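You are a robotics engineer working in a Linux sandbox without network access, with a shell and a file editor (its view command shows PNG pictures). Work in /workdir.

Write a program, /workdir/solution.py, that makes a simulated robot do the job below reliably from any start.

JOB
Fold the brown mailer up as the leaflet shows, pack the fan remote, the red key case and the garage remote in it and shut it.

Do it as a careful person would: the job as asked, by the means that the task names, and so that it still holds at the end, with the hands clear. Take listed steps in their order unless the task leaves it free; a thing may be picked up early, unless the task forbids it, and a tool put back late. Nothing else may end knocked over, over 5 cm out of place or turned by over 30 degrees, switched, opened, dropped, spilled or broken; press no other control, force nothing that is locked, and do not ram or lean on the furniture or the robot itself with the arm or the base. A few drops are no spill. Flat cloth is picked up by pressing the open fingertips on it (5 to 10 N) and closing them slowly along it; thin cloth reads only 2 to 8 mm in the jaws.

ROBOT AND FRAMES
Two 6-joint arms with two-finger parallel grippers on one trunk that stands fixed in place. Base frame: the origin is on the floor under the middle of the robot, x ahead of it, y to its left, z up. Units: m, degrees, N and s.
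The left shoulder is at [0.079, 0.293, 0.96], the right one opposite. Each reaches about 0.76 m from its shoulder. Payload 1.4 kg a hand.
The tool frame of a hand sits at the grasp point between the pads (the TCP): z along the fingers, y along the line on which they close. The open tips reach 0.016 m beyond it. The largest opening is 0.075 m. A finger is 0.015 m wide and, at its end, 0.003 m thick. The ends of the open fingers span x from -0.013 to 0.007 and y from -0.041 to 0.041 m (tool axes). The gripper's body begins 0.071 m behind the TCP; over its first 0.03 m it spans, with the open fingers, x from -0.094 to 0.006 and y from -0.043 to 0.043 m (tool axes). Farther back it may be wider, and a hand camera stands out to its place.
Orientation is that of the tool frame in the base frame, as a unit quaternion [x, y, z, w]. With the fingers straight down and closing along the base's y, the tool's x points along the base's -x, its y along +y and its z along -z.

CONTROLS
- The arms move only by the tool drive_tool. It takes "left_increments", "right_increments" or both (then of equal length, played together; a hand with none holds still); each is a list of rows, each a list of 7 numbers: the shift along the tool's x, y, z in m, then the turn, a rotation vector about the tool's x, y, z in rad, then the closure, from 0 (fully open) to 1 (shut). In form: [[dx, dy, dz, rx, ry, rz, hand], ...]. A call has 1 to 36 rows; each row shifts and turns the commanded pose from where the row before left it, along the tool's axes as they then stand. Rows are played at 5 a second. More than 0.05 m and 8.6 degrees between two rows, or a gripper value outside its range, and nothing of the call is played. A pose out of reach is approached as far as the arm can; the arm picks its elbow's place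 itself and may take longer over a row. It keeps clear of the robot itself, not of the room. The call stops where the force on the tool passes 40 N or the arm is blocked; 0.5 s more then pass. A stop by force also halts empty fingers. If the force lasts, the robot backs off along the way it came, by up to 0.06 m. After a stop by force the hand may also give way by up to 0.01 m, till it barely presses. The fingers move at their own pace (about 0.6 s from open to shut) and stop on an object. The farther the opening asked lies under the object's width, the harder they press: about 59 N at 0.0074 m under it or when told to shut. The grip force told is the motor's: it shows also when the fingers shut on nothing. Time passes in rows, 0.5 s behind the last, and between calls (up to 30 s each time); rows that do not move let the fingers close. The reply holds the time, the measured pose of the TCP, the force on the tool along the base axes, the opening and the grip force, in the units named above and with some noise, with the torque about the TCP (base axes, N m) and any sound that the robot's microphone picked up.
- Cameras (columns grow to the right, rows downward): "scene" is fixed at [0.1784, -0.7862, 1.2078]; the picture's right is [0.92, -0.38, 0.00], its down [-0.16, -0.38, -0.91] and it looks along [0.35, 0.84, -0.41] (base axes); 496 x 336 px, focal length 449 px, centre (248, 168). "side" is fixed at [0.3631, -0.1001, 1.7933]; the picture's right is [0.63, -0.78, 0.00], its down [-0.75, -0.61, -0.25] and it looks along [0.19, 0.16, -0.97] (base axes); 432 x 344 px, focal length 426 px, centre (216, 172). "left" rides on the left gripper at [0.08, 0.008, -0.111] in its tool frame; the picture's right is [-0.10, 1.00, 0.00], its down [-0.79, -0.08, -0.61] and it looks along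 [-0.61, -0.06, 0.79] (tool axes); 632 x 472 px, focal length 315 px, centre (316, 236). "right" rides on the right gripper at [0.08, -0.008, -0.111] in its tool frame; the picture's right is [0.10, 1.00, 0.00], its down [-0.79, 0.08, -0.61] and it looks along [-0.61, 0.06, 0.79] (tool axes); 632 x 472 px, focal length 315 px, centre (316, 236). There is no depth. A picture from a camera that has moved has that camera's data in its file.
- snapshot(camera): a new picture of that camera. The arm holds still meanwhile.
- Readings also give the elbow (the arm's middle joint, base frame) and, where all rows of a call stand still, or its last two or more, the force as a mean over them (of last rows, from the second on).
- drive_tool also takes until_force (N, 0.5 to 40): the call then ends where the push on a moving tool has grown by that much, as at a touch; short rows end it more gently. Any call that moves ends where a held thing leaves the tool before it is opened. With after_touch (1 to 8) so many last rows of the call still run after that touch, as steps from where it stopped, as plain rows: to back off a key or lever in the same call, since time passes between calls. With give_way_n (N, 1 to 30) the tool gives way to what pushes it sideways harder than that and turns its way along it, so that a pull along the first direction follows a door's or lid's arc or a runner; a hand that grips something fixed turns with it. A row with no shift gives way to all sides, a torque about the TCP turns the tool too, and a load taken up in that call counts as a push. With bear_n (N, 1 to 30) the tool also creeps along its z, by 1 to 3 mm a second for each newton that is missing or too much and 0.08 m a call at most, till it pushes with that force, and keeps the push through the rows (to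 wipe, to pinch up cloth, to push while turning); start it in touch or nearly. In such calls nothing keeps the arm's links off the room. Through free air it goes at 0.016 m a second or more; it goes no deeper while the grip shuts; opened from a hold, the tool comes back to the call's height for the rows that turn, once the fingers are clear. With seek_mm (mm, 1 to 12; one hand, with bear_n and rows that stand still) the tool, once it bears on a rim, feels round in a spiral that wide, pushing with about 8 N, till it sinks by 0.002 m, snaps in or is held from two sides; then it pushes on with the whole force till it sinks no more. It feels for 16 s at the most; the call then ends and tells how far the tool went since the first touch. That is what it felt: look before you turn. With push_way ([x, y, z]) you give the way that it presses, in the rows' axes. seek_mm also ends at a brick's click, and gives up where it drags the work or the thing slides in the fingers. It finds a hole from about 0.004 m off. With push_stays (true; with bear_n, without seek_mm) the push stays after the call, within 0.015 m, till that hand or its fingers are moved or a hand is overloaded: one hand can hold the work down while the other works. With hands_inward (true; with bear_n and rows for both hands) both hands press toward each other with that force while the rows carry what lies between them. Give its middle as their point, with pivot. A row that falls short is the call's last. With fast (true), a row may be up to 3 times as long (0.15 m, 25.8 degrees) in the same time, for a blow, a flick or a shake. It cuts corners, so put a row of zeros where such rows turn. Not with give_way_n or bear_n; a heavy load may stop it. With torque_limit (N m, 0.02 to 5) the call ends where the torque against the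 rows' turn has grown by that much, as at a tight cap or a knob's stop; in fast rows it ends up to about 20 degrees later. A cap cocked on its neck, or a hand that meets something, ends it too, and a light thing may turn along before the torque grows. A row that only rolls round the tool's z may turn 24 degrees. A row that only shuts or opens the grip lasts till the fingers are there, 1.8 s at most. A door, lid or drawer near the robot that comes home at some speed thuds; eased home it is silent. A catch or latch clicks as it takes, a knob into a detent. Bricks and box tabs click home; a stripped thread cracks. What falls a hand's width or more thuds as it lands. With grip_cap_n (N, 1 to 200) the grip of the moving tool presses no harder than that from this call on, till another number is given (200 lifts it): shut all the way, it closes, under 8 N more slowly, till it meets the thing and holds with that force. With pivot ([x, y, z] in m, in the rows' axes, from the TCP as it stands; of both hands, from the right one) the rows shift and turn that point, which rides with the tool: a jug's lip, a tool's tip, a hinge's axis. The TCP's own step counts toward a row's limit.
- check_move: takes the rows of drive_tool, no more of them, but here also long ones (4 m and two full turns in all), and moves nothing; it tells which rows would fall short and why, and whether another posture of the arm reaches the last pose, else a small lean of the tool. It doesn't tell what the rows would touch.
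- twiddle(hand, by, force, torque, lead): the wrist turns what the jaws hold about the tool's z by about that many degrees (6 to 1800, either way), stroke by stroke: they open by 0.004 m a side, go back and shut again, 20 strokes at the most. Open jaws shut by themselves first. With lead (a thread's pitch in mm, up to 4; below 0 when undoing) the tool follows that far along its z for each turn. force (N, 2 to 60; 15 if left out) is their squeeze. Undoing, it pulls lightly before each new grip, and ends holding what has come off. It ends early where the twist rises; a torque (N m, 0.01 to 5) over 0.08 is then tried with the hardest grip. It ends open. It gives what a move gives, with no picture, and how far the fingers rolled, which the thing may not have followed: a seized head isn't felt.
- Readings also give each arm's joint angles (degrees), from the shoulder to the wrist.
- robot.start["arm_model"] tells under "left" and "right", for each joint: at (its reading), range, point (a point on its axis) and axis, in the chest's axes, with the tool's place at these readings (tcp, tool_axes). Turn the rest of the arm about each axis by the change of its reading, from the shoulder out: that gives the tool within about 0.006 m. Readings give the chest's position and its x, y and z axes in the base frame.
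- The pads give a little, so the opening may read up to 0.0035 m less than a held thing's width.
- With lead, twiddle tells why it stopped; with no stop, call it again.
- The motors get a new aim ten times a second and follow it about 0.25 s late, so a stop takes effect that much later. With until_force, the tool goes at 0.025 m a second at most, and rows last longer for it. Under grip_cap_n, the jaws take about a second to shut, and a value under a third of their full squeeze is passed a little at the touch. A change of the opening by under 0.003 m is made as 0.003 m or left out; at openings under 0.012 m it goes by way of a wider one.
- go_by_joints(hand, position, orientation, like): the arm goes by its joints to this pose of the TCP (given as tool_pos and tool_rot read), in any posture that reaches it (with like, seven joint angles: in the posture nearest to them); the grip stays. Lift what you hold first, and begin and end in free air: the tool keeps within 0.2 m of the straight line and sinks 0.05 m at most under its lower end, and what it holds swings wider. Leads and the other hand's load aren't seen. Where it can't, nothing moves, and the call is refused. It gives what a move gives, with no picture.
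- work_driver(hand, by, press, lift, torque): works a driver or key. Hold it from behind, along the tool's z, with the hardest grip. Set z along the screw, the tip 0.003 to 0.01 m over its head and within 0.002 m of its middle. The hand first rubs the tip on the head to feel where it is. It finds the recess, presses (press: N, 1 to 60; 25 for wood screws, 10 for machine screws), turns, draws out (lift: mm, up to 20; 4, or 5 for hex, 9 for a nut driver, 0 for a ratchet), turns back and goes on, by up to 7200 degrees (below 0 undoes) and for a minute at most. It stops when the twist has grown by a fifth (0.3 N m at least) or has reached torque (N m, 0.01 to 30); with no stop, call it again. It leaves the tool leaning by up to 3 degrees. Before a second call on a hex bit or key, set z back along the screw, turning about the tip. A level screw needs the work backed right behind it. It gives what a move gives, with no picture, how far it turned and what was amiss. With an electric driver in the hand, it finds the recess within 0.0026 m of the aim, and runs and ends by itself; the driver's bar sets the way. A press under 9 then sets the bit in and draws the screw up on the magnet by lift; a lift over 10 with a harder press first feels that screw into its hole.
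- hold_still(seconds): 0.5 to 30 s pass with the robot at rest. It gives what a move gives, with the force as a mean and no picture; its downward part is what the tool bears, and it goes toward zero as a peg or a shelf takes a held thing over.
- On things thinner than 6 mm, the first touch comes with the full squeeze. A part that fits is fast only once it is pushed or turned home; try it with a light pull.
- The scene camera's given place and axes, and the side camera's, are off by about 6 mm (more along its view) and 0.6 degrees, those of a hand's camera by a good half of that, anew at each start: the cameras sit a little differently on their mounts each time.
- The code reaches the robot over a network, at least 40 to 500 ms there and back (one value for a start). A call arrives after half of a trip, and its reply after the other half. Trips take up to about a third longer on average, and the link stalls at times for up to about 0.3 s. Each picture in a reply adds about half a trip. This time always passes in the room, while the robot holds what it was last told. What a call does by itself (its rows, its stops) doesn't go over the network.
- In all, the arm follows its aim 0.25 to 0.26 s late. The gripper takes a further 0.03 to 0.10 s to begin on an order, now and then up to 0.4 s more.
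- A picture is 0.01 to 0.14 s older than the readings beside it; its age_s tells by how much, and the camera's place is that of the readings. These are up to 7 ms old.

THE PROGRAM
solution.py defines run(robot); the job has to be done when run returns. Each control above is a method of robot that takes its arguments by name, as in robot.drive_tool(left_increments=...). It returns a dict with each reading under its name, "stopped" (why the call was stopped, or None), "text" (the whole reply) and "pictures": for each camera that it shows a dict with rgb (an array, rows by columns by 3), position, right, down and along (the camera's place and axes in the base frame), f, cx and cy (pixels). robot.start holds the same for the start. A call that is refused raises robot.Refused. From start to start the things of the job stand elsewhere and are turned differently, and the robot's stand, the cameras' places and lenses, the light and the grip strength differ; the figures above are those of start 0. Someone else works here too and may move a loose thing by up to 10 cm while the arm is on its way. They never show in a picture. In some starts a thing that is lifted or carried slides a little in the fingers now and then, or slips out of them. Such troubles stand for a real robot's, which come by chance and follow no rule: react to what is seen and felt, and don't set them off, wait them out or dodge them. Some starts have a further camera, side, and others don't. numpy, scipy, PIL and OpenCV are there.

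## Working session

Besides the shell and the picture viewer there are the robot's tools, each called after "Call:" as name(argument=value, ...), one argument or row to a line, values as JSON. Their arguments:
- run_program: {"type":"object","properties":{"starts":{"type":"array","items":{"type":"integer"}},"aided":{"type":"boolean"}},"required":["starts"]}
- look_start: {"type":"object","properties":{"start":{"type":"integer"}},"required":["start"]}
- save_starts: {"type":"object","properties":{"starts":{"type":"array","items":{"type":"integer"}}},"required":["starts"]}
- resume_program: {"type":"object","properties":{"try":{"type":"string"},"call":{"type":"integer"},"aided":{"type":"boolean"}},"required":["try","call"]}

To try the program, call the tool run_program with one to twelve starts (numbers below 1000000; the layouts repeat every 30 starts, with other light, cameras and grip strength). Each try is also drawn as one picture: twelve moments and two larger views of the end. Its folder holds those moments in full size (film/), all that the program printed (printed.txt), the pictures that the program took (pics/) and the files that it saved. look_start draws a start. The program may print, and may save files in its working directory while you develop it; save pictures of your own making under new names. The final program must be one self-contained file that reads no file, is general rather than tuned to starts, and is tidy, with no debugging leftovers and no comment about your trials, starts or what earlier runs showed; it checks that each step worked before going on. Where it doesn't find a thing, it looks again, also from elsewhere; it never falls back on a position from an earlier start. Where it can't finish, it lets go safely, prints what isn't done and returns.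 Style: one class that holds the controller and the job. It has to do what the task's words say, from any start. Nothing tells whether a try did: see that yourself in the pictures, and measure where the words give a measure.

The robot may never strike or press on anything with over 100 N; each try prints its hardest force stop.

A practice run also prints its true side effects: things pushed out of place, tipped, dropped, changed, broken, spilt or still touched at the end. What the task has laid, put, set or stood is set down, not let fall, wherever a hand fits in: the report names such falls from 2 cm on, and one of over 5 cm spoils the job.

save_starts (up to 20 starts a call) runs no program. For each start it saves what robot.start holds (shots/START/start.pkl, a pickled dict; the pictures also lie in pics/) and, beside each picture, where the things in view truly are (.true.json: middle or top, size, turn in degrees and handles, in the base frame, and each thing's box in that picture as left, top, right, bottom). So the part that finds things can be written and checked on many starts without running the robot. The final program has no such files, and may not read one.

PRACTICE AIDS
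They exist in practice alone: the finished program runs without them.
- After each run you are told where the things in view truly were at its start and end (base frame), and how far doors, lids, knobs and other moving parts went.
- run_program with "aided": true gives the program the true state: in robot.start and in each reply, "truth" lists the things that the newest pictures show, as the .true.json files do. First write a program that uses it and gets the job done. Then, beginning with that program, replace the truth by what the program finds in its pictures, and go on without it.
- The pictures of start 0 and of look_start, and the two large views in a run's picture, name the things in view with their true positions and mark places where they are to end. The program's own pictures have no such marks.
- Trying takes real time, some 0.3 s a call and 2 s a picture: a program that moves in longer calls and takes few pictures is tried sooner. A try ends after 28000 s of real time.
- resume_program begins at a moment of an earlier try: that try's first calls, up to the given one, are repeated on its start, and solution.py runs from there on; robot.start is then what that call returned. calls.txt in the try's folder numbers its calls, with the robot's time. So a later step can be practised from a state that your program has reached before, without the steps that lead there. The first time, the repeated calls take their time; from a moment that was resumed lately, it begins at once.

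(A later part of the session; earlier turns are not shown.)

Call:
run_program(
  starts=[3,23,7],
  aided=true,
)

```text
start 3: the program ran to its end; ended at 566 s after 330 calls; force stops 0; side effects: none; picture: runs/076_start3/film.png
truly, at the start (base frame, m): brown mailer middle [0.422, -0.046, 0.741], turned -88.0 degrees; fan remote middle [0.529, 0.18, 0.748], turned -78.0 degrees; brown mailer inside top [0.426, -0.046, 0.743], turned -88.0 degrees; red key case middle [0.342, -0.4, 0.748], turned 69.0 degrees; garage remote middle [0.316, 0.246, 0.748], turned 164.0 degrees; brown mailer right front ear middle [0.337, -0.165, 0.741], turned to -0.0 degrees (shut 90.0, open 0.0); brown mailer front wall middle [0.332, -0.049, 0.741], turned to 0.0 degrees (shut 90.0, open 0.0); brown mailer left front ear middle [0.328, 0.067, 0.741], turned to -0.0 degrees (shut 90.0, open 0.0); brown mailer right outer wall middle [0.427, -0.171, 0.741], turned to -0.0 degrees (shut 90.0, open 0.0); brown mailer right wall top middle [0.428, -0.206, 0.741], turned to 0.0 degrees (shut 90.0, open 0.0); brown mailer left wall top middle [0.416, 0.114, 0.741], turned to 0.0 degrees (shut 90.0, open 0.0); brown mailer left outer wall middle [0.417, 0.079, 0.741], turned to -0.0 degrees (shut 90.0, open 0.0); brown mailer left inner wall middle [0.415, 0.148, 0.741], turned to 0.0 degrees (shut 90.0, open 0.0); brown mailer right inner wall middle [0.429, -0.24, 0.741], turned to 0.0 degrees (shut 90.0, open 0.0); brown mailer right back ear middle [0.515, -0.159, 0.741], turned to 0.0 degrees (shut 90.0, open 0.0); brown mailer back wall middle [0.513, -0.042, 0.741], turned to -0.0 degrees (shut 90.0, open 0.0)
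truly, at the end (base frame, m): brown mailer middle [0.409, -0.015, 0.742], turned -91.0 degrees; fan remote middle [0.473, 0.292, 0.748], turned -121.0 degrees; brown mailer inside top [0.413, -0.016, 0.743], turned -91.0 degrees; red key case middle [0.342, -0.4, 0.748], turned 69.0 degrees; garage remote middle [0.529, 0.217, 0.748], turned -71.0 degrees; brown mailer right inner wall middle [0.406, -0.21, 0.742], turned to -0.0 degrees (shut 90.0, open 0.0); brown mailer right wall top middle [0.406, -0.175, 0.742], turned to 0.3 degrees (shut 90.0, open 0.0); brown mailer right front ear middle [0.318, -0.13, 0.742], turned to 0.4 degrees (shut 90.0, open 0.0); brown mailer left inner wall middle [0.412, 0.179, 0.742], turned to -0.0 degrees (shut 90.0, open 0.0); brown mailer right outer wall middle [0.407, -0.14, 0.741], turned to -0.0 degrees (shut 90.0, open 0.0); brown mailer left wall top middle [0.411, 0.144, 0.742], turned to 0.1 degrees (shut 90.0, open 0.0); brown mailer left front ear middle [0.321, 0.102, 0.742], turned to 0.5 degrees (shut 90.0, open 0.0); brown mailer left outer wall middle [0.411, 0.11, 0.742], turned to -0.0 degrees (shut 90.0, open 0.0); brown mailer right back ear middle [0.488, -0.127, 0.768], turned to 38.7 degrees (shut 90.0, open 0.0); brown mailer left back ear middle [0.497, 0.099, 0.753], turned to 0.7 degrees (shut 90.0, open 0.0); brown mailer front wall middle [0.318, -0.014, 0.742], turned to 0.4 degrees (shut 90.0, open 0.0)
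truly, parts that move: brown mailer right front ear turns from 90 (shut) to 0 (open) degrees: -0 at the start, -0 to 0.5 on the way, 0.4 at the end; brown mailer front wall turns from 90 (shut) to 0 (open) degrees: 0 at the start, 0 to 1 on the way, 0.4 at the end; brown mailer left front ear turns from 90 (shut) to 0 (open) degrees: -0 at the start, -0 to 0.5 on the way, 0.5 at the end; brown mailer right outer wall turns from 90 (shut) to 0 (open) degrees: -0 at the start, -0 to -0 on the way, -0 at the end; brown mailer right wall top turns from 90 (shut) to 0 (open) degrees: 0 at the start, 0 to 0.3 on the way, 0.3 at the end; brown mailer left wall top turns from 90 (shut) to 0 (open) degrees: 0 at the start, 0 to 0.1 on the way, 0.1 at the end; brown mailer left outer wall turns from 90 (shut) to 0 (open) degrees: -0 at the start, -0 to 0.7 on the way, -0 at the end; brown mailer left inner wall turns from 90 (shut) to 0 (open) degrees: 0 at the start, 0 to 0 on the way, -0 at the end
RuntimeError('raise_back did not succeed') drag:3 lift_back:4 raise_back:7 | last [('put_aside', 'garage remote')]

start 23: the program ran to its end; ended at 827 s after 559 calls; force stops 0; side effects: none; picture: runs/076_start23/film.png
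truly, at the start (base frame, m): brown mailer middle [0.328, -0.022, 0.741], turned -85.0 degrees; fan remote middle [0.474, 0.376, 0.748], turned -97.0 degrees; brown mailer inside top [0.332, -0.021, 0.743], turned -85.0 degrees; red key case middle [0.285, -0.339, 0.748], turned -145.0 degrees; garage remote middle [0.281, 0.281, 0.748], turned 52.0 degrees; brown mailer front wall middle [0.238, -0.03, 0.741], turned to 0.0 degrees (shut 90.0, open 0.0); brown mailer left inner wall middle [0.311, 0.172, 0.741], turned to 0.0 degrees (shut 90.0, open 0.0); brown mailer right front ear middle [0.249, -0.145, 0.741], turned to -0.0 degrees (shut 90.0, open 0.0); brown mailer left wall top middle [0.314, 0.138, 0.741], turned to 0.0 degrees (shut 90.0, open 0.0); brown mailer right outer wall middle [0.339, -0.146, 0.741], turned to -0.0 degrees (shut 90.0, open 0.0); brown mailer left outer wall middle [0.317, 0.103, 0.741], turned to -0.0 degrees (shut 90.0, open 0.0); brown mailer right wall top middle [0.342, -0.181, 0.741], turned to 0.0 degrees (shut 90.0, open 0.0); brown mailer left back ear middle [0.406, 0.102, 0.741], turned to 0.0 degrees (shut 90.0, open 0.0); brown mailer left front ear middle [0.229, 0.086, 0.741], turned to -0.0 degrees (shut 90.0, open 0.0); brown mailer right inner wall middle [0.345, -0.215, 0.741], turned to 0.0 degrees (shut 90.0, open 0.0); brown mailer back wall middle [0.418, -0.014, 0.741], turned to -0.0 degrees (shut 90.0, open 0.0)
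truly, at the end (base frame, m): brown mailer middle [0.41, -0.016, 0.741], turned -95.0 degrees; fan remote middle [0.411, 0.037, 0.751], turned -94.0 degrees; brown mailer inside top [0.414, -0.017, 0.743], turned -95.0 degrees; red key case middle [0.397, -0.067, 0.751], turned -94.0 degrees; garage remote middle [0.281, 0.281, 0.748], turned 52.0 degrees; pod dome middle [0.41, -0.48, 0.756], turned -90.0 degrees; pod dome middle [0.482, -0.48, 0.756], turned -90.0 degrees; pod dome middle [0.41, -0.552, 0.756], turned -90.0 degrees; pod dome middle [0.482, -0.552, 0.756], turned -90.0 degrees; herb garden deck middle [0.3, -0.595, 0.755], turned -90.0 degrees; brown mailer right lid wing middle [0.46, -0.126, 0.863], turned to 5.7 degrees (shut 90.0, open 0.0); pod dome middle [0.41, -0.624, 0.756], turned -90.0 degrees; brown mailer right wall top middle [0.403, -0.106, 0.805], turned to 81.6 degrees (shut 90.0, open 0.0); brown mailer right outer wall middle [0.402, -0.109, 0.773], turned to 89.6 degrees (shut 90.0, open 0.0); brown mailer right inner wall middle [0.403, -0.102, 0.775], turned to 97.7 degrees (shut 90.0, open 0.0); brown mailer right back ear middle [0.436, -0.109, 0.772], turned to 89.5 degrees (shut 90.0, open 0.0)
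truly, parts that move: brown mailer front wall turns from 90 (shut) to 0 (open) degrees: 0 at the start, 0 to 106.6 on the way, 89.3 at the end; brown mailer left inner wall turns from 90 (shut) to 0 (open) degrees: 0 at the start, 0 to 111.1 on the way, 88.4 at the end; brown mailer right front ear turns from 90 (shut) to 0 (open) degrees: -0 at the start, -0 to 156.7 on the way, 89.5 at the end; brown mailer left wall top turns from 90 (shut) to 0 (open) degrees: 0 at the start, -0.3 to 99.1 on the way, 91 at the end; brown mailer right outer wall turns from 90 (shut) to 0 (open) degrees: -0 at the start, -3.5 to 103.4 on the way, 89.6 at the end; brown mailer left outer wall turns from 90 (shut) to 0 (open) degrees: -0 at the start, -0.1 to 90.4 on the way, 89.6 at the end; brown mailer right wall top turns from 90 (shut) to 0 (open) degrees: 0 at the start, -0.7 to 98.4 on the way, 81.6 at the end; brown mailer left back ear turns from 90 (shut) to 0 (open) degrees: 0 at the start, 0 to 142.2 on the way, 89.5 at the end
RuntimeError('the fan remote was not found') drag:2 lift_back:3 raise_back:3 lift_front:2 | last [('pack', 'fan remote')]

start 7: the program ran to its end; ended at 510 s after 258 calls; force stops 0; side effects: none; picture: runs/076_start7/film.png
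truly, at the start (base frame, m): brown mailer middle [0.413, -0.053, 0.741], turned -113.0 degrees; fan remote middle [0.343, 0.319, 0.748], turned -64.0 degrees; brown mailer inside top [0.417, -0.055, 0.743], turned -113.0 degrees; red key case middle [0.393, -0.352, 0.748], turned -20.0 degrees; garage remote middle [0.304, 0.2, 0.748], turned -180.0 degrees; brown mailer right wall top middle [0.351, -0.2, 0.741], turned to 0.0 degrees (shut 90.0, open 0.0); brown mailer right outer wall middle [0.365, -0.168, 0.741], turned to -0.0 degrees (shut 90.0, open 0.0); brown mailer right inner wall middle [0.338, -0.232, 0.741], turned to 0.0 degrees (shut 90.0, open 0.0); brown mailer left front ear middle [0.376, 0.089, 0.741], turned to -0.0 degrees (shut 90.0, open 0.0); brown mailer right front ear middle [0.286, -0.125, 0.741], turned to -0.0 degrees (shut 90.0, open 0.0); brown mailer right back ear middle [0.45, -0.195, 0.741], turned to 0.0 degrees (shut 90.0, open 0.0); brown mailer front wall middle [0.33, -0.018, 0.741], turned to 0.0 degrees (shut 90.0, open 0.0); brown mailer left outer wall middle [0.462, 0.062, 0.741], turned to -0.0 degrees (shut 90.0, open 0.0); brown mailer left wall top middle [0.476, 0.094, 0.741], turned to 0.0 degrees (shut 90.0, open 0.0); brown mailer left inner wall middle [0.489, 0.126, 0.741], turned to 0.0 degrees (shut 90.0, open 0.0); brown mailer back wall middle [0.497, -0.088, 0.741], turned to -0.0 degrees (shut 90.0, open 0.0)
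truly, at the end (base frame, m): brown mailer middle [0.403, -0.019, 0.742], turned -90.0 degrees; fan remote middle [0.343, 0.319, 0.748], turned -64.0 degrees; brown mailer inside top [0.407, -0.019, 0.743], turned -90.0 degrees; red key case middle [0.39, -0.339, 0.748], turned -17.0 degrees; garage remote middle [0.478, 0.287, 0.748], turned -122.0 degrees; brown mailer right inner wall middle [0.403, -0.213, 0.742], turned to -0.0 degrees (shut 90.0, open 0.0); brown mailer right front ear middle [0.314, -0.135, 0.742], turned to 0.2 degrees (shut 90.0, open 0.0); brown mailer right wall top middle [0.403, -0.179, 0.742], turned to 0.3 degrees (shut 90.0, open 0.0); brown mailer left inner wall middle [0.404, 0.175, 0.742], turned to -0.0 degrees (shut 90.0, open 0.0); brown mailer right outer wall middle [0.403, -0.144, 0.742], turned to -0.0 degrees (shut 90.0, open 0.0); brown mailer left wall top middle [0.404, 0.141, 0.742], turned to 0.1 degrees (shut 90.0, open 0.0); brown mailer left front ear middle [0.314, 0.097, 0.742], turned to 1.1 degrees (shut 90.0, open 0.0); brown mailer left outer wall middle [0.404, 0.106, 0.741], turned to -0.0 degrees (shut 90.0, open 0.0); brown mailer right back ear middle [0.485, -0.129, 0.768], turned to 41.0 degrees (shut 90.0, open 0.0); brown mailer left back ear middle [0.491, 0.097, 0.752], turned to 0.0 degrees (shut 90.0, open 0.0); brown mailer front wall middle [0.313, -0.019, 0.742], turned to 0.4 degrees (shut 90.0, open 0.0)
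truly, parts that move: brown mailer right wall top turns from 90 (shut) to 0 (open) degrees: 0 at the start, 0 to 0.3 on the way, 0.3 at the end; brown mailer right outer wall turns from 90 (shut) to 0 (open) degrees: -0 at the start, -0 to 0.2 on the way, -0 at the end; brown mailer right inner wall turns from 90 (shut) to 0 (open) degrees: 0 at the start, 0 to 0 on the way, -0 at the end; brown mailer left front ear turns from 90 (shut) to 0 (open) degrees: -0 at the start, -0 to 1.3 on the way, 1.1 at the end; brown mailer right front ear turns from 90 (shut) to 0 (open) degrees: -0 at the start, -0 to 0.3 on the way, 0.2 at the end; brown mailer right back ear turns from 90 (shut) to 0 (open) degrees: 0 at the start, -0.1 to 48.2 on the way, 41 at the end; brown mailer front wall turns from 90 (shut) to 0 (open) degrees: 0 at the start, 0 to 0.5 on the way, 0.4 at the end; brown mailer left outer wall turns from 90 (shut) to 0 (open) degrees: -0 at the start, -0 to 0.7 on the way, -0 at the end
RuntimeError('raise_back did not succeed') drag:3 lift_back:2 raise_back:7 | last [('put_aside', 'garage remote')]
```

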